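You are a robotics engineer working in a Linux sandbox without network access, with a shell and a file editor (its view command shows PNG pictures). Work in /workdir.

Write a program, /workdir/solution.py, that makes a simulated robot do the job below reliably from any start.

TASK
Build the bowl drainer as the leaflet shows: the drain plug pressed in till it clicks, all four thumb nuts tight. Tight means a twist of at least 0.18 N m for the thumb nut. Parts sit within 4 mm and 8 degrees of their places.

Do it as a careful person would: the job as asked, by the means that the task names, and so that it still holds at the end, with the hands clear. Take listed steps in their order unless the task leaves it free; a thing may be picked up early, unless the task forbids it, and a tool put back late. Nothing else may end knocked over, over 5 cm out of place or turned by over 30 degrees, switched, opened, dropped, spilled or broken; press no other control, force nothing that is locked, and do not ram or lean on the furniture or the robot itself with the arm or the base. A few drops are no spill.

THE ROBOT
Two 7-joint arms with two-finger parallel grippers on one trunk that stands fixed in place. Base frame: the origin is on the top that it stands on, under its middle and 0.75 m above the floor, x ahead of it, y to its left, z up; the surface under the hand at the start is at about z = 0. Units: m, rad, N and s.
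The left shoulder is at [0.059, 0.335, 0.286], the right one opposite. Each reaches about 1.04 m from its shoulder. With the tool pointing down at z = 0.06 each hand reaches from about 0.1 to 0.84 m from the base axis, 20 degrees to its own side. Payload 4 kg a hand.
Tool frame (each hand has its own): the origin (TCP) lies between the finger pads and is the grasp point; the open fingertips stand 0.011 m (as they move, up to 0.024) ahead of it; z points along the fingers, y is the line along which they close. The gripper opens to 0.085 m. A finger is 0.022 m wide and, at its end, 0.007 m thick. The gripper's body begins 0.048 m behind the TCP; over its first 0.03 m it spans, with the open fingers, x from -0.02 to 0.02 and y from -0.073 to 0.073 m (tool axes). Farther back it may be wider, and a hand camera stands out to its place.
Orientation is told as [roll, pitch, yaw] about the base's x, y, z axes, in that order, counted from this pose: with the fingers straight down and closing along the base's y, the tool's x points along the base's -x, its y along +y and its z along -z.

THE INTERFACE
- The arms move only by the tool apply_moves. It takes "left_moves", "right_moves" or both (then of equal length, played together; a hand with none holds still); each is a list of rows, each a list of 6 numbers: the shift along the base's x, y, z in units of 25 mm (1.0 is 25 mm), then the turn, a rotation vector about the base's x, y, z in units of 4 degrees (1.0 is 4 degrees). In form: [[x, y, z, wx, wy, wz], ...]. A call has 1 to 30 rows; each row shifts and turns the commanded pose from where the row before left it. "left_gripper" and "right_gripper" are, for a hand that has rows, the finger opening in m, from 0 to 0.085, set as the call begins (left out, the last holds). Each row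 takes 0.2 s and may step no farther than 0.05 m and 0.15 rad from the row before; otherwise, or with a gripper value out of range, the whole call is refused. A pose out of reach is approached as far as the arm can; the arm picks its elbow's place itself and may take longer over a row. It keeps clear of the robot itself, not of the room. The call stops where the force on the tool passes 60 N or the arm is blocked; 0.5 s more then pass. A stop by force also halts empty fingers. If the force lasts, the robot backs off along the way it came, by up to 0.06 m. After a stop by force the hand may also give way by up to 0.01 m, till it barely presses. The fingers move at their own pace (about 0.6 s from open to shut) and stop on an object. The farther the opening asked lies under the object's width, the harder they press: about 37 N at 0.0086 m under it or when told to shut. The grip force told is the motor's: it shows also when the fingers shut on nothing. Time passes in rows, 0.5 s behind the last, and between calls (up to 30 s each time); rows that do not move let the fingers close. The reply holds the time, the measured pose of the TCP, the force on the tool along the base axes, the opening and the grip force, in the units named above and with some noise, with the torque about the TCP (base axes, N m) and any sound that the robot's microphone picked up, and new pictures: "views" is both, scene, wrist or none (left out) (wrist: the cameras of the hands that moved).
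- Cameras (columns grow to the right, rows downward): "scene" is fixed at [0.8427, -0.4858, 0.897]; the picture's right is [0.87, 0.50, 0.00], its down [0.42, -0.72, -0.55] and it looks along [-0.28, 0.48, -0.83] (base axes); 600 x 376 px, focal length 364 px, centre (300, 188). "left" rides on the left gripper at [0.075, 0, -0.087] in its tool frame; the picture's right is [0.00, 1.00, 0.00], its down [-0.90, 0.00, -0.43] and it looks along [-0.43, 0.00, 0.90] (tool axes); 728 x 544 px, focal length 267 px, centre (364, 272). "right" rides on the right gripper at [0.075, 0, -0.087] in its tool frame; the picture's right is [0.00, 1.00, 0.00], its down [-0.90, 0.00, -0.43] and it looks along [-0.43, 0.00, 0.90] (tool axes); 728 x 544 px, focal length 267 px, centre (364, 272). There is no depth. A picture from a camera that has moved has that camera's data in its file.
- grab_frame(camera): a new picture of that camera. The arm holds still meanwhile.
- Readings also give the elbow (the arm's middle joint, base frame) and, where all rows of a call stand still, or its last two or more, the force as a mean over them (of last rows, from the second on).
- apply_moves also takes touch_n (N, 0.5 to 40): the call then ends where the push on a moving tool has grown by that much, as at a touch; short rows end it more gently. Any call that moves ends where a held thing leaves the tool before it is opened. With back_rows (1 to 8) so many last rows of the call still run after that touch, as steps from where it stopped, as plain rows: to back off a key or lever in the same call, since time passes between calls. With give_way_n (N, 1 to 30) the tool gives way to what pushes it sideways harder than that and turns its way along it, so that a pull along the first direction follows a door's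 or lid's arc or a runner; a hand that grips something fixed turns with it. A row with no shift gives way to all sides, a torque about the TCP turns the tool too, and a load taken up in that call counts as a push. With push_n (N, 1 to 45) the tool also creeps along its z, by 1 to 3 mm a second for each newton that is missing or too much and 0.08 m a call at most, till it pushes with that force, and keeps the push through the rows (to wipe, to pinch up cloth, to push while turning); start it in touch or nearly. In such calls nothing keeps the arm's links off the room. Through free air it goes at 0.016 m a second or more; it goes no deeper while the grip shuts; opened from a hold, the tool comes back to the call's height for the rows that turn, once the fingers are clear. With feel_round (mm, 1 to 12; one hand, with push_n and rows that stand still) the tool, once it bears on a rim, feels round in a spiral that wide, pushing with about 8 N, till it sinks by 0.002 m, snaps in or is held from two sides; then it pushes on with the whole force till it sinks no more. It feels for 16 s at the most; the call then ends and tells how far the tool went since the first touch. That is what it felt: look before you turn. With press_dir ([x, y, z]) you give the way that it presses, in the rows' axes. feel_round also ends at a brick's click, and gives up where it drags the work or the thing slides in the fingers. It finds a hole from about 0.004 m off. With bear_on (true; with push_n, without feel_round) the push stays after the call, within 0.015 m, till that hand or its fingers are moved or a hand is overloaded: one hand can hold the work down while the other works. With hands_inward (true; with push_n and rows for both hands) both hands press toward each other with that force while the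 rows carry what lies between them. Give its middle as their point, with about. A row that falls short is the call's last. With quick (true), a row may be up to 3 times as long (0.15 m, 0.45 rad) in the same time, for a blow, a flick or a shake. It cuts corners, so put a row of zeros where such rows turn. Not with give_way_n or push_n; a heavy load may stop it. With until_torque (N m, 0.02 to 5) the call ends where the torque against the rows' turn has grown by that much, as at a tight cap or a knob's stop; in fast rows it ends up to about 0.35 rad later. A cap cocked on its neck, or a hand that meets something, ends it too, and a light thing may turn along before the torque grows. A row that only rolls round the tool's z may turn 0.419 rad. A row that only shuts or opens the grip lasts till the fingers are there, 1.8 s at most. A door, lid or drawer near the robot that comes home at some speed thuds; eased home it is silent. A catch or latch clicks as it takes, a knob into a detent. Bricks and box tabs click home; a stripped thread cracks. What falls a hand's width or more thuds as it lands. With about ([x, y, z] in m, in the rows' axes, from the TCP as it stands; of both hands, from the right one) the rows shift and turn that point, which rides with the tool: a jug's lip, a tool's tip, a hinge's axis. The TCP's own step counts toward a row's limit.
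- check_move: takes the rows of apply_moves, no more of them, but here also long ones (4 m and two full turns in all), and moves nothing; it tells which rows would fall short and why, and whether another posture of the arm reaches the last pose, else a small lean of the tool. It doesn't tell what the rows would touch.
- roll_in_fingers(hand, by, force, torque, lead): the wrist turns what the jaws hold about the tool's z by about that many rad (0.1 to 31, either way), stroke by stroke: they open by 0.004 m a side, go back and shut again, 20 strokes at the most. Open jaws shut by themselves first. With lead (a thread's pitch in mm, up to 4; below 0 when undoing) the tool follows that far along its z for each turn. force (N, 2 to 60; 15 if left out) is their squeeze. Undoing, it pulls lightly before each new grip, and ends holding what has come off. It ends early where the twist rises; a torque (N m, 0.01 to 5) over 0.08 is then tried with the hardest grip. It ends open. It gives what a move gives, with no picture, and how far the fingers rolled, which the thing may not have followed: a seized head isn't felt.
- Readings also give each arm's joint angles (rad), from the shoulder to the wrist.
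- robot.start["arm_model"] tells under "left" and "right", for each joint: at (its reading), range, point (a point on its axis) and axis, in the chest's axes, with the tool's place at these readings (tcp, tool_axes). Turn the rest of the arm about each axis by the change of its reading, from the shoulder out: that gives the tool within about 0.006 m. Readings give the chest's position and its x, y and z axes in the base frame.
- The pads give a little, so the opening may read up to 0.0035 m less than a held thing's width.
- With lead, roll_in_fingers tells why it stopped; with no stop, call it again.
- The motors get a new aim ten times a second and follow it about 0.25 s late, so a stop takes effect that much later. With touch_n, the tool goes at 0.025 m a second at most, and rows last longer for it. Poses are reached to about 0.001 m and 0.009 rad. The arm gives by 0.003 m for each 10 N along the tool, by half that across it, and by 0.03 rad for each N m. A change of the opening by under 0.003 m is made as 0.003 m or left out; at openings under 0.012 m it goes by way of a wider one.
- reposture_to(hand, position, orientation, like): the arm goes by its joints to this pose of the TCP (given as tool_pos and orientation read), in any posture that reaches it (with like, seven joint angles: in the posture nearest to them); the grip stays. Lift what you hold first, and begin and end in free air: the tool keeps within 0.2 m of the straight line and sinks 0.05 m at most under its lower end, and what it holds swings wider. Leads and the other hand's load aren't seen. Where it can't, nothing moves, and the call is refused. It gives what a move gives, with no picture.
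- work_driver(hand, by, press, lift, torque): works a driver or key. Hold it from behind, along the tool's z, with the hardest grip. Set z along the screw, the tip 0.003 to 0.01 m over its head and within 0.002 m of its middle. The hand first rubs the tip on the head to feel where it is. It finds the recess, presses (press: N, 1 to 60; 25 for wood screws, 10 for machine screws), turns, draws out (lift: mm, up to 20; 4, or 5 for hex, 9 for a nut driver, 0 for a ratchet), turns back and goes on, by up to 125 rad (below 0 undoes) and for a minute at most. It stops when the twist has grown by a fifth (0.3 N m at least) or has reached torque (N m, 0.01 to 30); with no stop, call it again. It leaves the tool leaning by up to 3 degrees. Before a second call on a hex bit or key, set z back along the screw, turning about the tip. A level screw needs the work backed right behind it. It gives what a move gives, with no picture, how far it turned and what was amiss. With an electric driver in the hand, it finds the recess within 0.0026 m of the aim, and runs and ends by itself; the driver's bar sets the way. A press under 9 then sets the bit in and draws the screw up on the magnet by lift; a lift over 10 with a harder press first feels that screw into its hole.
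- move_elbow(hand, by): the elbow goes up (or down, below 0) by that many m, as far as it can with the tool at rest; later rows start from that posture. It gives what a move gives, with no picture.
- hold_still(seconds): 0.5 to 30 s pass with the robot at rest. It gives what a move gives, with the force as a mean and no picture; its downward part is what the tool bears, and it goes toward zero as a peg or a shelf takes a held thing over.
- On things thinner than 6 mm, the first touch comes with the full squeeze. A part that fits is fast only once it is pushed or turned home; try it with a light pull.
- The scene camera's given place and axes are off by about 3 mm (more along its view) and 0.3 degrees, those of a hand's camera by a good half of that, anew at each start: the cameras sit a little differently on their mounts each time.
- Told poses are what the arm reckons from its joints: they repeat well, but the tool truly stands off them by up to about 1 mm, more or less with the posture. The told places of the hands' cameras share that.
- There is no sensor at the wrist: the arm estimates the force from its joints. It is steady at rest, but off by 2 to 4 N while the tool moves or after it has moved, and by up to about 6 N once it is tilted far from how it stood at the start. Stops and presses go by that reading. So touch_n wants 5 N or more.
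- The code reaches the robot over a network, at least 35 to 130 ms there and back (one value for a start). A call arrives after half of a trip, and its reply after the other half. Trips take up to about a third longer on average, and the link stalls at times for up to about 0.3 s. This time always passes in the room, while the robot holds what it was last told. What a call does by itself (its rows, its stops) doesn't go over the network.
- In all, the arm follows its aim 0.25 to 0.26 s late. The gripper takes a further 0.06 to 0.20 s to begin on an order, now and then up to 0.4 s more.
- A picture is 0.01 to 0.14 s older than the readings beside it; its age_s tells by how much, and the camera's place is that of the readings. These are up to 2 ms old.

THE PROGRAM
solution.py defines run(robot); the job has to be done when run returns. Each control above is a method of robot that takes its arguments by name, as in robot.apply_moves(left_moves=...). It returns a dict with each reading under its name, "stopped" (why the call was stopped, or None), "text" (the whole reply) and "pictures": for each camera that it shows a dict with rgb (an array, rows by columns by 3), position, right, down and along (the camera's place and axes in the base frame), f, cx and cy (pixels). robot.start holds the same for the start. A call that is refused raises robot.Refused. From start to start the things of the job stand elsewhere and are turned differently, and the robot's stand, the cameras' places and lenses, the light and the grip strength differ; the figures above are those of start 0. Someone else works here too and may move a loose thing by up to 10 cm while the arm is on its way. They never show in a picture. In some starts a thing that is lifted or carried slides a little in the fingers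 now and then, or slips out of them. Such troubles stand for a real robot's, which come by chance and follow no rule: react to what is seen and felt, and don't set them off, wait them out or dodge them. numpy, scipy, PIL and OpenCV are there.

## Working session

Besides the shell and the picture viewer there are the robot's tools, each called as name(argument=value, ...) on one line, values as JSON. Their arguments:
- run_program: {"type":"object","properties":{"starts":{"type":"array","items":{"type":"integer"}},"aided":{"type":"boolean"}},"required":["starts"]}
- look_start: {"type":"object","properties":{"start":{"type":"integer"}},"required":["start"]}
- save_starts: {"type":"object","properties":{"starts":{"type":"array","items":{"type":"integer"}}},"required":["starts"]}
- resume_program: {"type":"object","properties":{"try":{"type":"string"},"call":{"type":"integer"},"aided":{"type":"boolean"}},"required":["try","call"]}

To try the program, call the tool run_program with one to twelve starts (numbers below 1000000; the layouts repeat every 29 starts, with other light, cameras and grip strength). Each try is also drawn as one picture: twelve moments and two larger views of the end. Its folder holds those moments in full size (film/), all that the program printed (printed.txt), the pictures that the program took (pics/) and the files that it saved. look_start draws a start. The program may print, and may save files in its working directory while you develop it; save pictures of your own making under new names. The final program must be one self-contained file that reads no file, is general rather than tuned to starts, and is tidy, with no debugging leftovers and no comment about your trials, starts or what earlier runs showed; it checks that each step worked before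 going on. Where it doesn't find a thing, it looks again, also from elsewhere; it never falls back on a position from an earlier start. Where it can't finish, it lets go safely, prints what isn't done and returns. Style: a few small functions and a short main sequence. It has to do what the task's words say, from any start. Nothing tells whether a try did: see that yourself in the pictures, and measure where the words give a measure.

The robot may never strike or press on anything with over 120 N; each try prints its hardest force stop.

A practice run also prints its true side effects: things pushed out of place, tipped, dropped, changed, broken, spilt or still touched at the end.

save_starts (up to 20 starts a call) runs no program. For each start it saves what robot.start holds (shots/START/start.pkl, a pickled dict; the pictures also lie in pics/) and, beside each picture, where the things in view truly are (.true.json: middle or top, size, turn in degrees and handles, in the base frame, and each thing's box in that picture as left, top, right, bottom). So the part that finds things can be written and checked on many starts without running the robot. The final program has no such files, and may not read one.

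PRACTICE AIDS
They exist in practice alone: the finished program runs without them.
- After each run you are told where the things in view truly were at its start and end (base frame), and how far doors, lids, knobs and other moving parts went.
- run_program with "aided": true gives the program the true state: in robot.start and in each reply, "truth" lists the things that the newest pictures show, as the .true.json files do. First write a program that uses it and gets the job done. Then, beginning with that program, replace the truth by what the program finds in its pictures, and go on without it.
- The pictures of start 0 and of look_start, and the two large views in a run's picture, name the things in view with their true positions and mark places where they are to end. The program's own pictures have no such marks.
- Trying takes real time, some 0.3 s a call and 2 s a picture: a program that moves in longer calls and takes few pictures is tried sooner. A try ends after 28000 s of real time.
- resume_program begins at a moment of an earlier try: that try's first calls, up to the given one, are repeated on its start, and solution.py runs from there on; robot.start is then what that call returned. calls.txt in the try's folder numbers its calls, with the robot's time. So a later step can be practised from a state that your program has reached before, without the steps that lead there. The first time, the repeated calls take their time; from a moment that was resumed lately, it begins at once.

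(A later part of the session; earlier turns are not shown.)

```bash
cd /workdir; r=runs/013_start27; sed -n '/===== drop cross/,/DEV STUCK cross/p' $r/printed.txt | grep -vE "^#.*(left|right)_gripper': 0.085|move_" | sed -E "s/ q\[.*//; s/\[[0-9.]+\+[0-9.]+s\] //" | cut -c1-260 | head -40; sed -n '/===== recover spoon holder real 1787/,/===== recover spoon holder real 1830/p' $r/printed.txt | sed -E "s/\[[0-9.]+\+[0-9.]+s\] //"| cut -c1-260;  sed -n '/===== upset drain plug -1.0 5.5/,/real 1095/p' $r/printed.txt | sed -E "s/\[[0-9.]+\+[0-9.]+s\] //"| cut -c1-260 | tail -9;  sed -n '/===== recover thumb nut real 600/,/real 632/p' $r/printed.txt | sed -E "s/\[[0-9.]+\+[0-9.]+s\] //"| cut -c1-260 | tail -9; grep -E "^   (found|leaflet|mat)" $r/printed.txt | cut -c1-70
```

```text
===== drop cross divider 8 0 real 1397 call 281
   plan cross divider 0.35 left 
#282 t718.5 apply {'right_moves': 30}   @ p[426, -513, 312]
#283 t720.3 apply {'right_moves': 6}   @ p[406, -615, 360]
#285 t723.0 apply {'right_moves': 2}   @ p[407, -614, 360]
#287 t729.7 apply {'left_moves': 3, 'views': 'wrist'}   @ p[521, 230, 102]
   relocate cross divider q0.69 d[-2.  -0.9 -1.3] r[-0.1  0.  -0.2] err [-1.9 -1.  -2.5] tilt 15/14
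#288 t731.7 apply {'left_moves': 1, 'left_gripper': 0.016}   @ p[518, 229, 101]
#289 t732.8 apply {'left_moves': 3, 'touch_n': 9}   @ p[518, 226, 91]
#290 t734.0 apply {'left_moves': 1, 'left_gripper': 0.0}   @ p[518, 227, 91]
#291 t736.5 apply {'left_moves': 8}   @ p[382, 116, 150]
#292 t737.9 apply {'left_moves': 4, 'left_gripper': 0.0229}   @ p[336, 80, 179]
===== recover cross divider real 1444 call 292
#295 t741.9 apply {'left_moves': 3, 'views': 'wrist'}   @ p[302, 99, 149]
   find cross divider [(0.34, [275, -17, 52], 16), (0.74, [311, 63, 30], 90), (0.46, [314, 75, 29], 90), (0.5, [361, 23, 60], 12)]
#297 t749.1 apply {'left_moves': 3, 'views': 'wrist'}   @ p[299, 174, 150]
   find cross divider [(0.69, [311, 64, 29], 90), (0.3, [362, 25, 62], 10), (0.43, [314, 76, 29], 90), (0.69, [311, 64, 29], 90)]
#299 t757.2 apply {'left_moves': 3, 'views': 'wrist'}   @ p[208, 83, 150]
   find cross divider [(0.65, [310, 63, 28], 90)]
#302 t770.7 apply {'left_moves': 3, 'views': 'wrist'}   @ p[398, 76, 149]
   find cross divider [(0.67, [310, 63, 28], 90), (0.4, [413, 26, 35], 90), (0.31, [566, 110, 25], 90)]
#304 t781.0 apply {'left_moves': 3, 'views': 'wrist'}   @ p[307, -15, 149]
   find cross divider [(0.66, [310, 63, 28], 90), (0.46, [313, 75, 28], 90)]
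#306 t793.3 apply {'left_moves': 3, 'views': 'wrist'}   @ p[390, 267, 149]
   find cross divider [(0.31, [565, 110, 25], 90)]
#308 t800.3 apply {'left_moves': 3, 'views': 'wrist'}   @ p[490, 169, 151]
   find cross divider [(0.31, [534, 154, 48], 0)]
#309 t811.0 apply {'left_moves': 28}   @ p[409, 615, 361]
#310 t812.0 apply {'left_moves': 2}   @ p[410, 614, 359]
#314 t829.2 apply {'right_moves': 9, 'views': 'wrist'}   @ p[271, 255, 150]
   find cross divider []
#316 t837.3 apply {'right_moves': 3, 'views': 'wrist'}   @ p[180, 162, 150]
   find cross divider []
#318 t847.6 apply {'right_moves': 3, 'views': 'wrist'}   @ p[564, -61, 149]
   find cross divider [(0.31, [550, -60, 47], 10)]
DEV STUCK cross divider DEV long search
===== recover spoon holder real 1787 call 349
#350 t932.0 apply {'left_moves': 8, 'left_gripper': 0.085}   @ p[411, 137, 150] q[0.45, 0.42, -0.06, 1.89, 0.04, 0.84, -1.59] sw-2 lee404
#351 t933.2 apply {'left_moves': 3, 'views': 'wrist'}   @ p[412, 137, 150] q[0.45, 0.42, -0.06, 1.89, 0.04, 0.84, -1.59] sw-2 lee404
   find spoon holder [(0.77, [431, 171, 41], 180)]
   plan spoon holder 13.53 left relay
   hold 135.0 [-7.6  0.  27.4] 0.0516 from 180.0 to 90.0
#352 t936.0 apply {'left_moves': 7, 'left_gripper': 0.085}   @ p[428, 164, 124] q[1.09, 0.79, 0.34, 1.7, 0.45, 1.17, -2.4] sw13 lee351
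#353 t937.2 apply {'left_moves': 3, 'views': 'wrist'}   @ p[429, 163, 110] q[1.08, 0.82, 0.34, 1.69, 0.44, 1.15, -2.4] sw13 lee347
   relocate spoon holder q0.72 d[-0.5 -0.   0. ] r[-0. -0.  0.] err [-0.5  0.  -0.1] tilt 180/180
#354 t938.6 apply {'left_moves': 1, 'left_gripper': 0.07}   @ p[429, 164, 110] q[1.08, 0.82, 0.34, 1.7, 0.44, 1.15, -2.4] sw13 lee348
#355 t942.0 apply {'left_moves': 14, 'touch_n': 9}   @ p[429, 164, 47] q[1.09, 0.95, 0.34, 1.7, 0.43, 1.03, -2.47] sw15 lee328
#356 t943.2 apply {'left_moves': 1, 'left_gripper': 0.0426}   @ p[429, 164, 47] q[1.09, 0.95, 0.34, 1.7, 0.43, 1.03, -2.47] sw15 lee328
#357 t944.2 apply {'left_moves': 1, 'left_gripper': 0.07}   @ p[429, 164, 47] q[1.09, 0.95, 0.34, 1.7, 0.43, 1.03, -2.47] sw15 lee328
#358 t946.0 apply {'left_moves': 6}   @ p[430, 164, 116] q[1.09, 0.81, 0.34, 1.69, 0.45, 1.16, -2.4] sw13 lee349
Once more, as the fingers missed the spoon holder.
===== recover spoon holder real 1816 call 358
   plan spoon holder 12.5 left relay
   hold 135.0 [-7.6  0.  27.4] 0.0516 from 180.0 to 90.0
#359 t947.7 move_ {'hand': 'left', 'by': 0.0147}   @ p[430, 164, 116] q[1.09, 0.81, 0.34, 1.69, 0.45, 1.16, -2.41] sw13 lee348
#360 t953.9 apply {'left_moves': 27, 'left_gripper': 0.085}   @ p[432, 180, 133] q[-0.83, 1.09, -1.2, 1.88, 0.26, 0.82, 1.51] sw-57 lee417
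#361 t956.9 move_ {'hand': 'left', 'by': 0.1395}   @ p[432, 179, 132] q[-0.34, 0.69, -0.27, 1.9, -0.69, 0.99, 2.42] sw-11 lee417
#362 t958.1 apply {'left_moves': 3, 'views': 'wrist'}   @ p[432, 178, 110] q[-0.34, 0.74, -0.28, 1.91, -0.69, 0.94, 2.45] sw-12 lee417
   relocate spoon holder q0.61 d[  0.4  -0.1 -69.5] r[ -42.9 -174.8   -0. ] err [-0.  -0.1 -0.1] tilt 0/180
Once more, as the spoon holder lies otherwise than it seemed.
===== recover spoon holder real 1830 call 362
#208 t537.8 apply {'right_moves': 30, 'right_gripper': 0.085}   @ p[339, 38, 315] q[0.85, 0.17, -0.35, 1.77, 0.51, 0.96, -1.46] sw6 lee189
#209 t539.4 apply {'right_moves': 5, 'right_gripper': 0.085}   @ p[331, 108, 316] q[1.09, 0.28, -0.36, 1.78, 0.95, 0.98, -1.64] sw8 lee186
#210 t543.2 apply {'right_moves': 12, 'views': 'wrist'}   @ p[332, 109, 86] q[1.24, 0.7, -0.18, 2.06, 1.62, 0.72, -2.52] sw8 lee164
   relocate drain plug q0.67 d[1.  3.9 0. ] r[-0.   0.  -1.3] err [0.8 0.2 0.3] tilt 94/94
#211 t545.0 apply {'right_moves': 1, 'right_gripper': 0.042}   @ p[332, 113, 86] q[1.25, 0.71, -0.18, 2.03, 1.58, 0.74, -2.51] sw8 lee163
#212 t547.9 apply {'right_moves': 12, 'touch_n': 9} stopped in row 12 (right hand): the force on the tool changed by as much as was asked  @ p[332, 114, 44] q[1.25, 0.81, -0.17, 2.04, 1.71, 0.74, -2.66] sw8 lee154
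#213 t549.3 apply {'right_moves': 4}   @ p[332, 113, 82] q[1.24, 0.72, -0.19, 2.04, 1.6, 0.74, -2.53] sw8 lee162
Once more, as the fingers missed the drain plug.
===== upset drain plug -1.0 9.150845676244309 real 1095 call 213
#95 t291.9 apply {'left_moves': 15, 'left_gripper': 0.085}   @ p[403, 146, 89] q[1.44, 1.4, 1.1, 1.36, -0.18, 1.55, -2.02] sw61 lee285
#96 t294.1 move_ {'hand': 'left', 'by': 0.1209}   @ p[403, 146, 90] q[1.11, 1.15, 0.34, 1.34, 0.36, 1.6, -2.56] sw17 lee285
#97 t295.6 apply {'left_moves': 4, 'views': 'wrist'}   @ p[402, 146, 50] q[1.11, 1.23, 0.34, 1.31, 0.34, 1.56, -2.58] sw17 lee273
   relocate thumb nut q0.66 d[-2.7 -0.2 -0.1] r[ 0.   0.  -1.2] err [  90.8 -112.7    4.1] tilt 90/0
#98 t297.6 apply {'left_moves': 1, 'left_gripper': 0.04}   @ p[400, 146, 51] q[1.12, 1.22, 0.34, 1.33, 0.35, 1.55, -2.58] sw17 lee272
#99 t299.5 apply {'left_moves': 6, 'touch_n': 9} stopped in row 6 (left hand): the force on the tool changed by as much as was asked  @ p[399, 146, 34] q[1.12, 1.25, 0.34, 1.33, 0.34, 1.52, -2.59] sw17 lee267
#100 t300.7 apply {'left_moves': 3}   @ p[399, 146, 56] q[1.13, 1.2, 0.35, 1.35, 0.34, 1.54, -2.58] sw17 lee274
Once more, as the fingers missed the thumb nut.
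===== recover thumb nut real 632 call 100
   leaflet [ 89.9 188.3] -3.0
   mat [516.5 -55.8   0. ] 135.2
   found drip tray [473.8 -98.7  20.6] err [ 0.8 -0.7 -0.4] tilt 0/0
   found wire shelf [ 697.8 -323.6   13. ] err [ 0.8 -0.6  1. ] tilt 0
   found spoon holder [208.  197.5  40.4] err [ 1.   0.5 -0.6] tilt 0/
   found wire hoop [225.1  84.1  39.4] err [ 0.1  0.1 -0.6] tilt 0/0
   found wire hoop [260.3  48.7  39.1] err [ 0.3 -0.3 -0.9] tilt 0/0
   found wire hoop [296.2  13.8  39.3] err [ 0.2 -0.2 -0.7] tilt 0/0
   found rack leg [690.9 -61.3  13.4] err [-0.1 -0.3  0.4] tilt 90/90
   found rack leg [ 821.9 -220.3   13.5] err [-0.1 -1.3  0.5] tilt 90/
   found rack leg [ 787.  -255.7   13.3] err [-0.  -0.7  0.3] tilt 90/
   found rack leg [657.2 -95.5  11.8] err [ 0.2 -0.5 -1.2] tilt 90/90
   found side rail [516.9  44.   12.9] err [ 0.9 -1.  -0.1] tilt 0/0
   found side rail [550.9  78.5  12.3] err [ 0.9 -0.5 -0.7] tilt 0/0
   found thumb nut [309.1 282.6  13.3] err [ 0.1 -0.4 -0.7] tilt 0/0
   found thumb nut [251.7 247.6  13.2] err [ 0.7  0.6 -0.8] tilt 0/0
   found thumb nut [421.2 259.   13.5] err [112.2 -24.   -0.5] tilt 0/
   found thumb nut [440.7 138.3  13.5] err [ 131.7 -144.7   -0.5] tilt
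   found cross divider [499.  208.9  44.8] err [-0.  -0.1 -1.2] tilt 1
   found drain plug [210.  299.7  13.3] err [ 1.   0.7 -0.7] tilt 94/9
```

```bash
cd /workdir; ls; wc -l src/*; cat build.sh final.sh; ps aux | grep -c python
```

```text
all.py
build.sh
cal.py
clean.sh
dev.py
dims.pkl
dims.py
dims0.pkl
e1.py
e2.py
e3.py
e4.py
e5.py
e6.py
e7.py
e8.py
e9.py
ed.py
ev.sh
final.sh
jl.sh
leaflets.pkl
lib.py
loads.pkl
mock.py
mont.py
pics
runall.sh
runs
shots
solution.py
src
src_006
src_008
src_bak_0050
src_bak_2150
start0
sum.sh
t1.py
t10.py
t11.py
t12.py
t13.py
t14.py
t15.py
t16.py
t17.py
t18.py
t19.py
t2.py
t20.py
t21.py
t22.py
t23.py
t24.py
t25.py
t26.py
t27.py
t28.py
t29.py
t3.py
t30.py
t31.py
t32.py
t33.py
t34.py
t35.py
t4.py
t5.py
t6.py
t7.py
t8.py
t9.py
v
z_dev.py
z_odd.py
z_odd2.py
z_odd3.py
   79 src/a_geom.py
  123 src/b_shape.py
  110 src/c_parts.py
  202 src/d_view.py
   84 src/e_find.py
  113 src/f_kinds.py
  220 src/g_arm.py
  306 src/h_world.py
   69 src/i_plan.py
  369 src/j_work.py
 1675 total
cd /workdir; cat src/[a-z]_*.py z_dev.py $1 > solution.py; python3 -c "import solution"
cd /workdir; cat src/[a-z]_*.py | grep -vE '^\s*log\(' > ${1:-solution.py}; python3 -m py_compile ${1:-solution.py} && (python3 -m pyflakes ${1:-solution.py} 2>/dev/null; grep -n "log(" ${1:-solution.py} | grep -v np.log; wc -l ${1:-solution.py})
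2
```

```bash
cd /workdir; cat src/h_world.py
```

```text
# ---------------------------------------------------------------- the bench and what lies on it

MAT_SHAPE = mat()
TRAY_FLOOR = Shape().solid(block(306, 156, 0, 6), LIGHT).done(20)
LEAFLET = Shape().solid([(x, y, z) for x in (-222, 222) for y, z in ((-12, 0), (142, 272), (168, 272), (240, 0))], DARK).done(10)
LEAFLET_TOP = [(x, 0.152, 0.264) for x in np.linspace(-0.21, 0.21, 15)]
DRAWINGS = [(-155, 48, 55, 50), (-25, 55, 80, 65), (125, 50, 130, 68), (-152, 128, 80, 40), (-50, 125, 65, 40), (50, 130, 60, 50),
            (150, 128, 60, 45), (-155, 218, 80, 40), (-50, 218, 85, 45), (50, 220, 80, 45), (152, 220, 60, 45), (-98, 290, 210, 20)]


class Thing:
    """A part of the kit: where it is (None if that is not known), the pictures of it there, and its seat on the tray.

    refuted lists the poses in which it seemed to lie till the fingers found it otherwise.
    """

    def __init__(self, kind):
        self.kind, self.shape, self.views, self.refuted = kind, kind.shape, [], []
        self.place = self.seat = self.lost_at = None

    @property
    def middle(self):
        return carry(self.place, self.shape.middle)

    def refutations(self, place):
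        return sum(np.linalg.norm(carry(place, self.shape.middle) - carry(other, self.shape.middle)) < 0.01
                   and angle(place[:3, 2], other[:3, 2]) < 0.5 for other in self.refuted)

    def lose(self, near):
        self.place, self.seat, self.lost_at, self.views = None, None, near * [1, 1, 0], []


def distance(shape, place, other, where):
    """About how far two placed shapes are apart, if they are near each other."""
    least = 0.05
    for solid, body, frame in ((shape, other, inverse(place) @ where), (other, shape, inverse(where) @ place)):
        points = carry(frame, body.probes)
        points = points[((points > solid.low - 0.02) & (points < solid.high + 0.02)).all(1)]
        if len(points):
            least = min(least, solid.clearance(points).min())
    return least


def best_views(shape, place, views):
    """Those three of the pictures that show a placed shape best."""
    middle, shares = carry(place, shape.middle), {view: view.shows(shape, place) for view in views}
    return sorted((view for view in views if shares[view] > 0.35),
                  key=lambda view: np.linalg.norm(view.frame[:3, 3] - middle) / view.focal / shares[view])[:3]


def end_contrast(place, views):
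    """How much lighter the pictures are just beyond the two ends of a mat in this place than on them."""
    points = carry(place, [[(side * x, y, MAT) for x in (0.43, 0.45)] for side in (-1, 1) for y in np.linspace(-0.15, 0.15, 30)])
    steps = []
    for view in views:
        pixels = view.project(points)[0]
        steps += list(np.diff(np.log(view.sample(pixels).mean(2) + 10))[view.pick(view.free, pixels).all(1), 0])
    return np.clip(steps, -0.3, 0.3).sum() / (len(steps) + 20)


class Bench:
    """The mat, the leaflet behind it and the parts of the kit, as far as they have been seen."""

    def __init__(self):
        self.things = [Thing(kind) for kind, count in KIT.items() for _ in range(count)]
        self.tray, self.mat, self.leaflet = self.things[0], None, None

    def bodies(self, *but):
        return [(thing.shape, thing.place) for thing in self.things if thing.place is not None and thing not in but]

    def obstacles(self, *but):
        return self.bodies(*but) + ([] if self.leaflet is None else [(LEAFLET, self.leaflet)])

    def missing(self, kind):
        return [thing for thing in self.things if thing.kind is kind and thing.place is None]

    def loose(self, kind):
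        return [thing for thing in self.things if thing.kind is kind and thing.place is not None and thing.seat is None]

    def empty_seats(self, kind, seats):
        taken = [thing.seat for thing in self.things if thing.kind is kind and thing.seat is not None]
        return [seat for seat in seats if all(apart(seat, other) > MM for other in taken)]

    def move_tray(self, place):
        self.tray.place = place
        for thing in self.things:
            if thing.seat is not None:
                thing.place = place @ thing.seat

    def floor(self, points):
        """The height of the mat or the table under these points."""
        return MAT * (np.abs(carry(inverse(self.mat), points)[..., :2]) < MAT_SHAPE.high[:2]).all(-1)

    def on_table(self, points):
        """Whether a part could lie at these points: on the table, before or beside the leaflet."""
        x, y, _ = np.moveaxis(carry(inverse(self.leaflet), points), -1, 0)
        return (carry(inverse(self.mat), points)[..., 1] > -0.215) & ((y < 0) | (np.abs(x) > 0.22))

    def grounded(self, shape, place, others=()):
        """The pose, raised or lowered till the shape touches what is under it."""
        points = carry(place, shape.probes)
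        under = self.floor(points)
        for other, where in others:
            under = np.maximum(under, other.top_under(points, where))
        return shifted(place, UP * (under - points[:, 2]).max())

    def settled(self, shape, place, others=()):
        """The pose into which the shape would tip from this one."""
        def height(trial):
            return carry(trial, shape.middle)[2]
        place, step = self.grounded(shape, place, others), np.radians(6)
        for _ in range(12):
            best = min((self.grounded(shape, turned(place, rot(UP * k * np.pi / 2) @ self.mat[:3, 0] * step,
                                                    carry(place, shape.middle)), others) for k in range(4)), key=height)
            place, step = (best, step) if height(best) < height(place) - 0.02 * MM else (place, step / 3)
            if step < 0.01:
                break
        return place

    def clearance(self, bodies, but=()):
        """The least distance of these placed shapes from the leaflet and the parts."""
        least = 0.05
        for (shape, place), (other, where) in itertools.product(bodies, self.obstacles(*but)):
            if np.linalg.norm(carry(place, shape.middle) - carry(where, other.middle)) < shape.radius + other.radius + 0.01:
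                least = min(least, distance(shape, place, other, where))
        return least

    def headroom(self, bodies):
        """The least height of these placed shapes over the mat or the table."""
        points = np.vstack([carry(place, shape.corners) for shape, place in bodies])
        edge = np.max([self.floor(points + side * self.mat[:3, k] * 2 * MM) for k in (0, 1) for side in (-1, 1)], 0)
        return (points[:, 2] - edge).min()

    def roofed(self, bodies, but):
        """Whether something stands over these placed shapes, so that they cannot come straight down."""
        points = np.vstack([carry(place, shape.probes) for shape, place in bodies])
        return any((shape.top_under(points, place, 4 * MM) > points[:, 2] + 0.01).any()
                   for shape, place in self.bodies(*but) if place[2, 3] > 0.05)

    def crowding(self, hold, place, but):
        """How little room the hand has at a hold on a part in this place; infinite where it has none."""
        tool = place @ hold.tool
        ahead = tool[:3, 2] * (finger_tip(hold.width) - finger_tip(hold.opening))
        hand = [(gripper(round(hold.opening / MM)), shifted(tool, ahead)), (WRIST, tool)]
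        below = self.headroom(hand) / MM
        beside = self.clearance(hand, but) / MM if below > 0.3 and not self.roofed(hand, but) else -np.inf
        return max(0, 2 - below) + max(0, 4 - beside) ** 2 / 5 if beside > -3 else np.inf

    def clear_height(self, arm, tool):
        """The height at which the hand and its load are over everything at a pose."""
        margin = 18 * MM
        points = np.vstack([carry(place, shape.probes[::2]) for shape, place in arm.bodies(at_height(tool, 0))])
        height = MAT + margin - points[:, 2].min()
        for shape, place in self.obstacles():
            corners = carry(place, shape.corners)
            low, high = corners.min(0) - 1.5 * margin, corners.max(0) + 1.5 * margin
            near = points[((points[:, :2] > low[:2]) & (points[:, :2] < high[:2])).all(1) & (points[:, 2] + height < high[2])]
            if len(near):
                height = max(height, (np.minimum(shape.top_under(near, place, margin), high[2]) - near[:, 2]).max())
        return height

    def detour(self, start, goal, shoulder):
        """The points by which to go to a goal with little of the way over the tray, behind it or at arm's length."""
        first, last = carry(inverse(self.tray.place), [start, goal])
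        near, far = 0.23 * np.sign([first[0], last[0]])
        posts = [(x, y, first[2]) for x, y in ((near, -0.15), (last[0], -0.15), (far, -0.15), (far, last[1]))]

        def cost(route):
            way = np.vstack([np.linspace(a, b, 30) for a, b in zip((first, *route), (*route, last))])
            remote = np.linalg.norm((np.abs(carry(self.tray.place, way)) - np.abs(shoulder))[:, :2], axis=1) > 0.69
            risk = 1 + 5 * ((np.abs(way[:, 0]) < 0.19) & (way[:, 1] > -0.115)) + 2 * remote
            return np.linalg.norm(np.diff(way[:, :2], axis=0), axis=1) @ risk[1:] + 0.01 * len(route)
        route = min((route for count in range(4) for route in itertools.combinations(posts, count)), key=cost)
        return [carry(self.tray.place, post) for post in route]

    def free_spots(self, shape):
        """Places on the mat that have room round them, the roomiest near its middle first."""
        grid = carry(self.mat, [(x, y, 0) for x in np.arange(-0.36, 0.37, 0.02) for y in np.arange(-0.12, 0.13, 0.02)])
        room = np.min([other.clearance(carry(inverse(where), grid + UP * 0.012)) for other, where in self.obstacles()], 0)
        worth = np.minimum(room - shape.radius, 0.05) - 0.08 * np.linalg.norm(grid - self.mat[:3, 3], axis=1)
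        spots = []
        for k in np.argsort(-worth):
            if room[k] > min(shape.radius, 0.03) and all(np.linalg.norm(grid[k] - spot) > 0.05 for spot in spots):
                spots.append(grid[k])
        return spots

    def find_mat(self, views):
        """Finds the mat; its y axis points to the leaflet, on the robot's side."""
        guesses = Evidence(views, [], flat(0.55), (0.9, 1.2), 4 * MM).candidates(MAT_SHAPE, np.eye(4), np.pi, 5)
        fits = [fit(MAT_SHAPE, guess, views, spread((8, 8, 0), (0, 0, 1))) for _, guess in guesses]
        place, quality = max(((place, quality + end_contrast(place, views)) for place, quality in fits), key=quality_of)
        if quality > 0.5:
            self.mat = place @ flat(yaw=np.pi * (place[:3, 1] @ place[:3, 3] > 0))

    def find_leaflet(self, views):
        """Finds the leaflet, which leans behind the mat, by the lay-out of its drawings."""
        x, y = np.meshgrid(np.arange(-450, 451, 5), np.arange(5, 306, 5))
        pattern = sum((np.abs(x - a) <= w / 2) & (np.abs(y - b) <= h / 2) for a, b, w, h in DRAWINGS)[:, 48:-48].astype(np.float32)
        sheet, fits = np.dstack([x, y, 0 * x]) @ rot(X * np.pi / 3).T * MM, []
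        for back, yaw in itertools.product(np.arange(0.165, 0.25, 0.007), np.radians(np.arange(-12, 13, 3))):
            frame, ink = self.mat @ flat(0, back, 0, yaw), 0
            for view in views:
                pixels = view.project(carry(frame, sheet))[0]
                grey, free = np.log(view.sample(pixels)[..., 0] + 10), view.pick(view.free, pixels).astype(np.float32)
                ink += free * np.clip(cv2.blur(grey * free, (15, 15)) / (cv2.blur(free, (15, 15)) + 0.01) - grey, -0.2, 0.2)
            score = cv2.matchTemplate(ink, pattern - cv2.blur(pattern, (15, 15)), cv2.TM_CCOEFF_NORMED)[0]
            fits.append((frame @ flat((score.argmax() - 48) * 5 * MM), score.max()))
        self.leaflet = max(fits, key=quality_of)[0]

    def measure(self, thing, guess, views):
        """The best fit of a loose part near a guess: lying level in some way, or tipped over an edge."""
        kind, shape, others, views = thing.kind, thing.shape, self.bodies(thing), best_views(thing.shape, guess, views)
        if not views:
            return guess, 0.0
        props = [body for body in others if distance(shape, guess, *body) < 6 * MM]
        turn, roll = min(np.degrees(4 * MM / shape.radius), 12), 12 * (kind is NUT)

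        def level_fit(start):
            start = self.grounded(shape, start, [(TRAY_FLOOR, where) for other, where in props if other is TRAY.shape])
            errors = spread((4, 4, 0.5), (0.3, 0.3, turn))
            errors[3:, 3] += start[:3, 2] * np.radians(roll) * (abs(start[2, 2]) < 0.9)
            place, quality = fit(shape, start, views, errors, others)
            return kind.levelled(place), quality - kind.oddness(kind.levelled(place))

        def or_tipped(level, *starts):
            fits, tried = [level], [level[0]]
            if kind is not TRAY and (props or self.at_edge(shape, level[0])):
                for start in [*starts] + [self.settled(shape, shifted(level[0], side * 6 * MM * self.mat[:3, k]), props)
                                          for k in (0, 1) for side in (-1, 1)]:
                    if all(twist(start, other) > 0.07 or abs(start[2, 3] - other[2, 3]) > 3 * MM for other in tried):
                        tried.append(start)
                        place, quality = fit(shape, start, views, spread((4, 4, 1.5), turn), others)
                        floating = min(apart(place, self.grounded(shape, place, under)) for under in (props, []))
                        fits.append((place, quality - kind.oddness(place) - 0.01 - 10 * max(0, floating - 2 * MM)))
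                        if twist(place, kind.levelled(place)) < 0.15:
                            fits.append(level_fit(kind.levelled(place)))
            return max(fits, key=quality_of)

        def or_propped(fitted):
            """A large part that fits poorly may rest on something that has not been seen there."""
            if kind is TRAY or shape.radius < 0.03 or not 0.25 < fitted[1] < 0.55:
                return fitted
            place, quality = fit(shape, shifted(fitted[0], UP * 4 * MM), views, spread((6, 6, 5), (10, 10, turn)), others)
            floating = apart(place, self.grounded(shape, place))
            return (place, quality - kind.oddness(place) - 0.05) if quality > 0.65 and floating < 4 * MM else fitted

        def backing(fitted):
            shown = [sum(view.edges(shape, place, others).weight.sum() for view in views + thing.views) for place, _ in (fitted, first)]
            earlier = [fit(shape, fitted[0], [view], spread(2, (3, 3, 3 + roll), fitted[0]), others)[1] for view in thing.views]
            quality = np.mean([fitted[1], *(np.array(earlier) - kind.oddness(fitted[0]))])
            return (quality - 0.55) * (shown[0] + 1) / (shown[1] + 1) + 0.01 * (fitted is first)

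        def standing(fitted):
            return fitted[1] - 0.4 * thing.refutations(fitted[0])

        first = or_tipped(level_fit(kind.levelled(guess)), guess)
        rivals = [first] + [level_fit(start) for start in kind.lookalikes(first[0]) if first[1] > 0.2]
        close = [rival for rival in rivals if standing(rival) > max(map(standing, rivals)) - 0.12]
        best = max(close, key=backing) if len(close) > 1 else close[0]
        return or_propped(first if best is first else or_tipped(best))

    def measure_tray(self, guess, views, doubt, load=()):
        """The best fit of the tray near a guess, with the fitted parts riding on it."""
        riders = [(thing.shape, guess @ thing.seat) for thing in self.things if thing.seat is not None]
        return fit(TRAY.shape, guess, views, spread((doubt, doubt, 0.6), (0.15, 0.15, 0.3 * doubt)), [*riders, *load])

    def at_edge(self, shape, place):
        """Whether the mat's edge runs under the shape or close by it."""
        points = carry(place, shape.corners)
        return np.ptp([self.floor(points + side * 3 * MM * self.mat[:3, k]) for k in (0, 1) for side in (-1, 1)]) > 0

    def find(self, kind, views, frame, size, least):
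        """Looks in a patch of the bench for the parts of this kind whose place is not known."""
        missing, shape = self.missing(kind), kind.shape
        if not missing:
            return
        evidence, guesses, fits = Evidence([view.suited_to(shape) for view in views], self.bodies(), frame, size), [], []
        for rest in kind.rests:
            turn = 2 * np.pi / (kind.repeats if abs(rest[2, 2]) > 0.999 else 1)
            for rank, (score, guess) in enumerate(evidence.candidates(shape, rest, turn, len(missing) + 8, self.on_table)):
                overlaps = self.clearance([(shape, guess)], [self.tray]) < -2 * MM
                guesses.append((score - 0.12 * overlaps - 0.02 * (rank // len(missing)), guess))
        guesses.sort(key=lambda guess: -guess[0])
        for score, guess in guesses:
            known = any(quality > 0.7 and np.linalg.norm(carry(guess, shape.middle) - carry(place, shape.middle)) < 0.012 for place, quality in fits)
            if not known and score > 0.55 * guesses[0][0] and len(fits) < 2 * (len(missing) + len(kind.rests)) + 3:
                fits.append(self.measure(missing[0], guess, views))
        log("find", kind.name, [(round(float(q), 2), (carry(p, kind.shape.middle) / MM).round().astype(int).tolist(), round(np.degrees(angle(p[:3, 2], UP)))) for (p, q) in fits if q > 0.3])
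        for place, quality in sorted(fits, key=quality_of, reverse=True):
            if missing and quality > least and self.clearance([(shape, place)]) > -2.5 * MM:
                thing = missing.pop()
                thing.place, thing.views = place, best_views(shape, place, views)

    def find_near(self, kind, views, spot, least):
        self.find(kind, views, flat(*spot), np.full(2, 0.24 + 2 * kind.shape.radius), least)

    def recheck(self, view, spot):
        """Finds those loose parts near a spot anew that the picture does not show where they were."""
        for thing in [thing for kind in KIT if kind is not TRAY for thing in self.loose(kind)]:
            if np.linalg.norm(thing.middle - spot) < 0.12 and view.shows(thing.shape, thing.place) > 0.8:
                if fit(thing.shape, thing.place, [view], spread(2, 2), self.bodies(thing))[1] < (0.25 if thing.kind is PLUG else 0.4):
                    log("gone", thing.kind.name, thing.middle / MM)
                    thing.lose(thing.middle)
                    self.find_near(thing.kind, [view], thing.lost_at, 0.55)
```

```bash
cd /workdir; cat src/j_work.py
```

```text
# ---------------------------------------------------------------- the work

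LEAD = 1.0 * MM / (2 * np.pi)  # how far a nut sinks for each rad
TIGHT = 0.26  # N m


class Worker:
    """Both arms at the bench."""

    def __init__(self, robot):
        self.robot, self.bench = robot, Bench()
        self.arms = [Arm(robot, side) for side in ("left", "right")]

    def travel(self, arm, goal, **options):
        """Parks the other arm and goes up and over everything, to the goal or as near above it as is clear."""
        self.park(but=arm)
        self.pass_over(arm, goal, **options)

    def park(self, but=None):
        for arm in self.arms:
            if arm is not but and not arm.at(arm.parking, 0.05, 4):
                self.pass_over(arm, arm.parking)
        return True

    def pass_over(self, arm, goal, look=False, gap=None):
        goal = arm.within_reach(at_height(goal, max(goal[2, 3], self.bench.clear_height(arm, goal))))
        for again in (False, True):
            if again or arm.wound_up():
                self.go_round(arm, goal if again else arm.tool)
            arm.lift_elbow()
            way = self.way_over(arm, goal)
            arm.follow(between(arm.tool, way[0], 0.02) + [tool for a, b in zip(way, way[1:]) for tool in between(a, b, 0.047)], gap)
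            if arm.at(way[-1], 0.015, 0.1):
                break
            log("short", arm, way[-1])
            arm.shunned.append(goal)
        else:
            raise Trouble(f"the {arm.side} arm does not get there")
        arm.lift_elbow()
        arm.go(arm.within_reach(at_height(goal, arm.tool[2, 3])), goal, step=0.025, look=look)
        if not arm.at(goal, 8 * MM):
            log("short", arm, goal)
            arm.shunned.append(goal)
            raise Trouble(f"the {arm.side} arm does not get there")

    def way_over(self, arm, goal):
        """The poses from over here to over a goal. A load goes round the tray and stays low, in case it should fall."""
        sweep = arm.sweep(goal, self.bench.detour(arm.tool[:3, 3], goal[:3, 3], arm.shoulder) if arm.load else [])
        rows, heights, slope = np.arange(len(sweep)), np.array([tool[2, 3] for tool in sweep]), 0.0
        if arm.load:
            heights[1:-1], slope = min(heights[[0, -1]]) + 0.026, 0.07
        for _ in range(5):
            way = [arm.within_reach(at_height(tool, height)) for tool, height in zip(sweep, heights)]
            needed = [max(self.bench.clear_height(arm, tool), (tool[2, 3] + 0.04) * (arm.leeway(tool) < 0.08)) for tool in way]
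            needed = (needed - slope * np.maximum(np.abs(rows - rows[:, None]) - 1, 0)).max(1)
            if (needed < heights + MM).all():
                break
            heights = np.maximum(heights, needed)
        return way

    @staticmethod
    def go_round(arm, goal):
        """Goes high up and on to above a goal by the joints, where they are wound up or the straight way fell short."""
        arm.go(arm.within_reach(at_height(arm.tool, HIGH)), step=0.03)
        arm.repose(arm.within_reach(at_height(righted(goal, 1), HIGH)))

    def withdraw(self, arm, **options):
        """Goes straight up till the hand is clear."""
        free = backed_off(arm.tool)
        height = max(free[2, 3] + 0.012, self.bench.clear_height(arm, free) + 5 * MM)
        arm.rise(free, shifted(free, UP * 0.012), arm.within_reach(at_height(free, height)), **options)

    def look_at(self, point, height):
        """The pictures (one or none) of a point of the bench, from about so high above it."""
        def appraise(cost, arm, tool):
            return cost + 40 * max(0, self.bench.clear_height(arm, tool) - tool[2, 3]), (arm, tool)
        options, arms = [], [arm for arm in self.arms if arm.load] or self.arms
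        for arm, yaw, lean in itertools.product(arms, np.arange(12) * np.pi / 6, (0, 0.3)):
            turn = rot(UP * yaw) @ DOWN @ rot(Y * lean)
            tool = pose(point - turn @ carry(CAMERA, np.array([0, -0.3, 1]) * height), turn)
            options.append((arm.strain(tool) + 3 * lean + apart(tool, arm.tool) + 0.3 * twist(tool, arm.tool), arm, tool))
        choice = cheapest(options, appraise)[1]
        if choice is None:
            return []
        self.travel(*choice, look=True, gap=None if choice[0].load else OPEN)
        return [choice[0].view]

    def survey(self):
        """Looks the bench over and finds the parts, the plainly seen ones first."""
        bench, scene = self.bench, self.robot.start["pictures"]["scene"]
        far, near = [View(scene, told_place(scene))] + [arm.view for arm in self.arms if arm.view], []
        bench.find_mat(far)
        for side in (0.2, -0.2):
            if bench.mat is None:
                far += self.look_at(np.array([0.55, side, 0]), 0.45)
                bench.find_mat(far)
        if bench.mat is None:
            raise Trouble("the mat is not to be seen")
        self.place_leaflet(far)
        for column, x in enumerate((-0.33, -0.11, 0.11, 0.33)):
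            for y in (0.07, -0.09)[::(-1) ** column]:
                near += self.look_at(carry(bench.mat, (x, y, 0)), 0.27)
        bench.mat = fit(MAT_SHAPE, bench.mat, near or far, spread((3, 3, 0), (0, 0, 0.4)))[0]
        self.place_leaflet(far + near)
        for least, kind in itertools.product((0.63, 0.5), KIT):
            bench.find(kind, far + near, bench.mat, (1.1, 0.56), least)
        return True

    def place_leaflet(self, views):
        self.bench.find_leaflet(views)
        for arm in self.arms:
            arm.ledge = carry(self.bench.leaflet, LEAFLET_TOP)

    def search(self, kind):
        """Looks from place to place till all parts of this kind are found."""
        bench, views = self.bench, []
        spots = list(carry(bench.mat, [(x, y, 0) for x in np.arange(0.42, -0.43, -0.14) for y in (0.11, -0.02, -0.15)]))
        for thing in bench.missing(kind):
            if thing.lost_at is not None:
                spots = [thing.lost_at] + sorted(spots, key=lambda spot: np.linalg.norm(spot - thing.lost_at))
        looks = [(spot, 0.18, 0.55 if rank < 3 else 0.65) for rank, spot in enumerate(spots)] + [(spot, 0.13, 0.5) for spot in spots]
        for spot, height, least in looks:
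            if not bench.missing(kind):
                return
            views = views[-2:] + self.look_at(spot, height + kind.shape.radius)
            bench.find_near(kind, views, spot, least)
            if bench.missing(kind) and views:
                bench.recheck(views[-1], spot)
        if not bench.loose(kind):
            raise Stuck(f"a {kind.name} is not to be found")

    def relocate(self, thing, view):
        """Measures a loose part anew in a picture; looks round it if it does not clearly lie as it did."""
        before, earlier = thing.place, thing.views[:2]
        place, quality = self.bench.measure(thing, before, [view])
        log("relocate", thing, place, quality)
        if quality < 0.58:
            thing.lose(thing.middle)
            self.bench.find_near(thing.kind, [view], thing.lost_at, max(0.45, quality + 0.1))
            if thing.place is not None:
                place, earlier = thing.place, []
            elif quality < (0.36 if thing.kind is PLUG else 0.45):
                raise Trouble(f"the {thing.kind.name} is not where it was")
        thing.place = min((place @ twin for twin in thing.kind.twins), key=lambda twin: twist(twin, before))
        thing.views = [view] + earlier

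    def watch_tray(self, arm):
        """Measures the tray anew in the hand's picture or, if it is not seen there, from higher up."""
        bench, load = self.bench, arm.bodies(arm.tool)[2:]
        place, quality = bench.measure_tray(bench.tray.place, [arm.view], 2, load)
        log("tray", bench.tray, place, quality)
        if quality < 0.5:
            views = self.look_at(bench.tray.middle, 0.34) or [arm.view]
            guesses = Evidence(views, [], flat(*bench.tray.middle[:2]), (0.6, 0.6), 3 * MM).candidates(TRAY.shape, TRAY.rests[0], 2 * np.pi, 3)
            place, quality = max((bench.measure_tray(guess, views, 5) for guess in [bench.tray.place] + [guess for _, guess in guesses]),
                                 key=quality_of)
            log("tray", bench.tray, place, quality)
        if quality < 0.4:
            raise Trouble("the tray is not to be seen")
        bench.move_tray(place)

    @staticmethod
    def watch_load(arm):
        """Measures in the hand's picture how the part lies in the fingers; tells whether it is seen there."""
        pinch = carry(arm.tool, (0, 0, finger_tip(arm.gap) - 4 * MM))
        (still, as_gripped), (slid, as_slid) = (
            fit(arm.load.shape, arm.tool @ arm.gripped, [arm.view], errors, about=pinch)
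            for errors in (spread((0.9, 0.4, 0.35), (0.5, 0.4, 0.5), arm.tool @ arm.level), spread((3, 0.5, 4), (0.7, 5, 0.7), arm.tool)))
        log("load", arm, ((still, as_gripped), (slid, as_slid)))
        if as_slid > max(as_gripped + 0.12, 0.35):
            arm.gripped = arm.held = inverse(arm.tool) @ slid
        elif as_gripped > 0.3:
            arm.held = inverse(arm.tool) @ still
        return as_gripped > 0.3 or as_slid > 0.35

    def take(self, move):
        """Looks at the part from close by and grips it."""
        arm, hold, thing = move.arm, move.hold, move.thing
        thing.place = move.start
        self.travel(arm, backed_off(move.start @ hold.tool), gap=OPEN, look=True)
        self.relocate(thing, arm.view)
        tool = thing.place @ hold.tool
        worse = self.bench.crowding(hold, thing.place, [thing]) - self.bench.crowding(hold, move.start, [thing])
        swung = twist(thing.place, move.start) > 0.55 or angle(thing.place[:3, 2], move.start[:3, 2]) > 0.42
        if apart(thing.place, move.start) > 0.012 or swung or worse > 1.5 or arm.posture(tool)[0] > 0.725:
            raise Trouble(f"the {thing.kind.name} lies otherwise than it seemed")
        arm.go(at_height(backed_off(tool), arm.tool[2, 3]), gap=hold.opening)
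        arm.go(backed_off(tool), tool, step=5 * MM, touch_n=9)
        if arm.at(tool, 2.5 * MM):
            arm.follow([], gap=hold.width - 9 * MM, rest=1)
            if max(hold.width - (3 if thing.kind is PLUG else 4.5) * MM, hold.width / 2) < arm.gap < hold.width + 2.5 * MM:
                return arm.load_up(thing, hold)
            thing.refuted.append(thing.place)
            arm.follow([], gap=hold.opening, rest=1)
        arm.shunned.append(tool)
        self.withdraw(arm)
        raise Trouble(f"the fingers missed the {thing.kind.name}")

    @staticmethod
    def let_go(arm, **options):
        arm.load.place, arm.load = arm.tool @ arm.held, None
        arm.follow([], gap=arm.grip + 11 * MM, rest=1, **options)

    def set_down(self, arm, place):
        """Lays the load on the bench."""
        self.travel(arm, place @ inverse(arm.held), look=True)
        self.watch_load(arm)
        thing, tool = arm.load, self.bench.grounded(arm.load.shape, place) @ inverse(arm.held)
        arm.go(at_height(tool, arm.tool[2, 3]), shifted(tool, -UP * 2 * MM), step=3 * MM, touch_n=6)
        self.let_go(arm)
        self.withdraw(arm, look=True)
        thing.views = [arm.view]

    def aim(self, arm, seat):
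        """Brings the load just over its seat, by pictures, and gives the tool's pose for the seated part."""
        bench, kind = self.bench, arm.load.kind
        self.travel(arm, bench.tray.place @ seat @ inverse(arm.held), look=True)
        for _ in range(5):
            seen = self.watch_load(arm)
            self.watch_tray(arm)
            home = bench.tray.place @ seat @ inverse(arm.held)
            if not seen or bench.clearance(arm.bodies(home)[:2]) < -3 * MM:
                raise Trouble(f"the {kind.name} is held badly")
            hover = shifted(home, UP * (kind.entry + 7 * MM))
            aside = apart(at_height(hover, arm.tool[2, 3]), arm.tool)
            if aside < 3.5 * MM and arm.at(hover, 0.02):
                return home
            if not arm.at(arm.within_reach(at_height(hover, arm.tool[2, 3])), 0.012, 0.2):
                self.travel(arm, home, look=True)
            elif arm.go(at_height(hover, max(arm.tool[2, 3] - 2 * aside, hover[2, 3])), hover, step=5 * MM, touch_n=9, look=True):
                self.withdraw(arm, look=True)
        raise Trouble(f"the {kind.name} does not get over its place")

    @staticmethod
    def insert(arm, home):
        """Lowers the load into its seat and presses it home (a nut: onto its thread); tells whether it went all the way."""
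        kind = arm.load.kind
        force, slack = {PLUG: (35, 3.5 * MM), NUT: (6, 7 * MM)}.get(kind, (15, 3.5 * MM))
        arm.go(shifted(home, UP * (kind.entry + 5 * MM)), step=8 * MM)
        arm.go(shifted(home, UP * (kind.entry + 4 * MM)), shifted(home, -UP * 2 * MM), step=3 * MM, touch_n=7)
        log("lowered", arm, home)
        if arm.tool[2, 3] - home[2, 3] > slack:
            arm.press(max(force, 9), 3, feel_round=4)
            log("felt", arm, home)
        arm.press(force, 5)
        log("pressed", arm, home)
        return arm.tool[2, 3] - home[2, 3] < slack

    def click_in(self, arm, thing):
        """Presses on the plug's top with the shut fingertips till it clicks."""
        clicks, top = arm.clicks, carry(thing.place, UP * thing.shape.high[2]) + UP * finger_tip(0)
        tool = min((pose(top, rot(UP * yaw) @ DOWN) for yaw in np.arange(12) * np.pi / 6),
                   key=lambda tool: arm.strain(tool) + twist(tool, arm.tool))
        self.travel(arm, tool, gap=0)
        arm.go(shifted(tool, -UP * 2 * MM), step=4 * MM, touch_n=7)
        log("lowered", arm, tool)
        arm.press(42, 10)
        log("pressed", arm, tool)
        proud = arm.tool[2, 3] - top[2] > 3 * MM
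        self.withdraw(arm)
        if arm.clicks == clicks and proud:
            thing.lose(thing.middle)
            raise Trouble("the drain plug does not click in")
        if arm.clicks == clicks:
            print("The drain plug is pressed down to its place, but no click was heard.")

    def screw_on(self, arm):
        """Starts a nut in the grip that brought it and runs it down in the fingers; tells whether it came tight on the rail."""
        start, axis, room = arm.tool, (arm.tool @ arm.held)[:3, 3], 2.6 + arm.spin * arm.joints[6]
        turns = np.linspace(0, np.clip(room, 0.1, 2.6), 21)[1:]
        arm.follow([shifted(turned(start, -UP * turn, axis), -UP * turn * LEAD) for turn in turns])
        over = (arm.tool @ arm.held)[:3, 3] + UP * (6 * MM + finger_tip(arm.gap))
        log("stroke", arm, plumb(over, arm.tool))
        self.let_go(arm)
        arm.rise(plumb(over, arm.tool))
        arm.go(plumb(over, arm.tool), step=2 * MM)
        free_runs = 0
        for _ in range(6):
            stopped = arm.note(self.robot.roll_in_fingers(hand=arm.side, by=16, force=20, torque=TIGHT, lead=1.0))
            log("stroke", arm, plumb(over, arm.tool))
            if arm.gap < arm.grip:
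                return False
            if "torque" in stopped and (free_runs >= 2 or arm.tool[2, 3] < over[2] - 2.5 * MM):
                return True
            free_runs += not stopped
        return False

    def inspect(self, thing, views):
        """Checks in pictures, if need be from elsewhere too, that a fitted part sits where it belongs."""
        for again in (False, True):
            views = again and self.look_at(thing.middle, 0.12 + thing.shape.radius) or views
            place, quality = fit(thing.shape, thing.place, views, spread((1.5, 1.5, 2), 1.5), self.bench.bodies(thing))
            log("inspect", thing, place, quality)
            off = np.linalg.norm(carry(place, thing.shape.middle) - thing.middle) > 6 * MM or angle(place[:3, 2], UP) > 0.12
            if quality > 0.3 and not (off and quality > 0.5):
                return
        thing.lose(thing.middle)
        thing.place = place if quality > 0.5 else None
        raise Trouble(f"the {thing.kind.name} does not sit right")

    def put_in(self, move):
        """Brings the load into its seat; gives its pose on the tray."""
        seat = inverse(self.bench.tray.place) @ move.goal
        for _ in range(3):
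            if self.insert(move.arm, self.aim(move.arm, seat)):
                return seat
            self.withdraw(move.arm)
        move.arm.shunned.append(move.goal @ move.hold.tool)
        raise Trouble(f"the {move.thing.kind.name} does not go in")

    def mount(self, move):
        """Puts the load in, makes it fast, lets go and checks it."""
        arm, thing, clicks = move.arm, move.thing, move.arm.clicks
        seat = self.put_in(move)
        tight = thing.kind is NUT and self.screw_on(arm)
        if arm.load:
            self.let_go(arm, look=True)
        thing.seat, close_up = seat, arm.view
        self.withdraw(arm, look=True)
        views = [view for view in (close_up, arm.view) if view]
        self.watch_tray(arm)
        self.inspect(thing, views)
        if thing.kind is NUT and not tight:
            thing.seat = None
            raise Stuck("a thumb nut does not get tight")
        if thing.kind is PLUG and arm.clicks == clicks:
            self.click_in(arm, thing)

    def fit_next(self, kind, seats):
        """Makes one move with a part of this kind; tells whether all its seats are filled."""
        for wanted in (TRAY, kind):
            self.search(wanted)
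        move = next_move(self.bench, self.arms, kind, self.bench.empty_seats(kind, seats))
        self.take(move)
        if move.seat is None:
            self.set_down(move.arm, move.goal)
            move.thing.place = self.bench.grounded(kind.shape, kind.levelled(move.thing.place))
        else:
            self.mount(move)
        return not self.bench.empty_seats(kind, seats)

    def persist(self, tries, step, *arguments):
        """Repeats a step, each time with empty hands, till it tells that it is through."""
        for _ in range(tries):
            try:
                for arm in self.arms:
                    if arm.load:
                        self.set_down(arm, arm.source)
                if step(*arguments):
                    return
            except (Trouble, self.robot.Refused) as trouble:
                print(f"Once more, as {trouble}.")
        raise Stuck("the same step went wrong too often")


def run(robot):
    worker = Worker(robot)
    try:
        worker.persist(3, worker.survey)
        for kind, places in LEAFLET_STEPS:
            worker.persist(8 + 3 * len(places), worker.fit_next, kind, places)
            print(f"Fitted: {len(places)} x {kind.name}.")
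    except Stuck as reason:
        left = [kind.name for kind, places in LEAFLET_STEPS if worker.bench.empty_seats(kind, places)]
        print(f"Stopped, as {reason}. Not fitted: {', '.join(left)}.")
    with contextlib.suppress(Stuck):
        worker.persist(3, worker.park)
```

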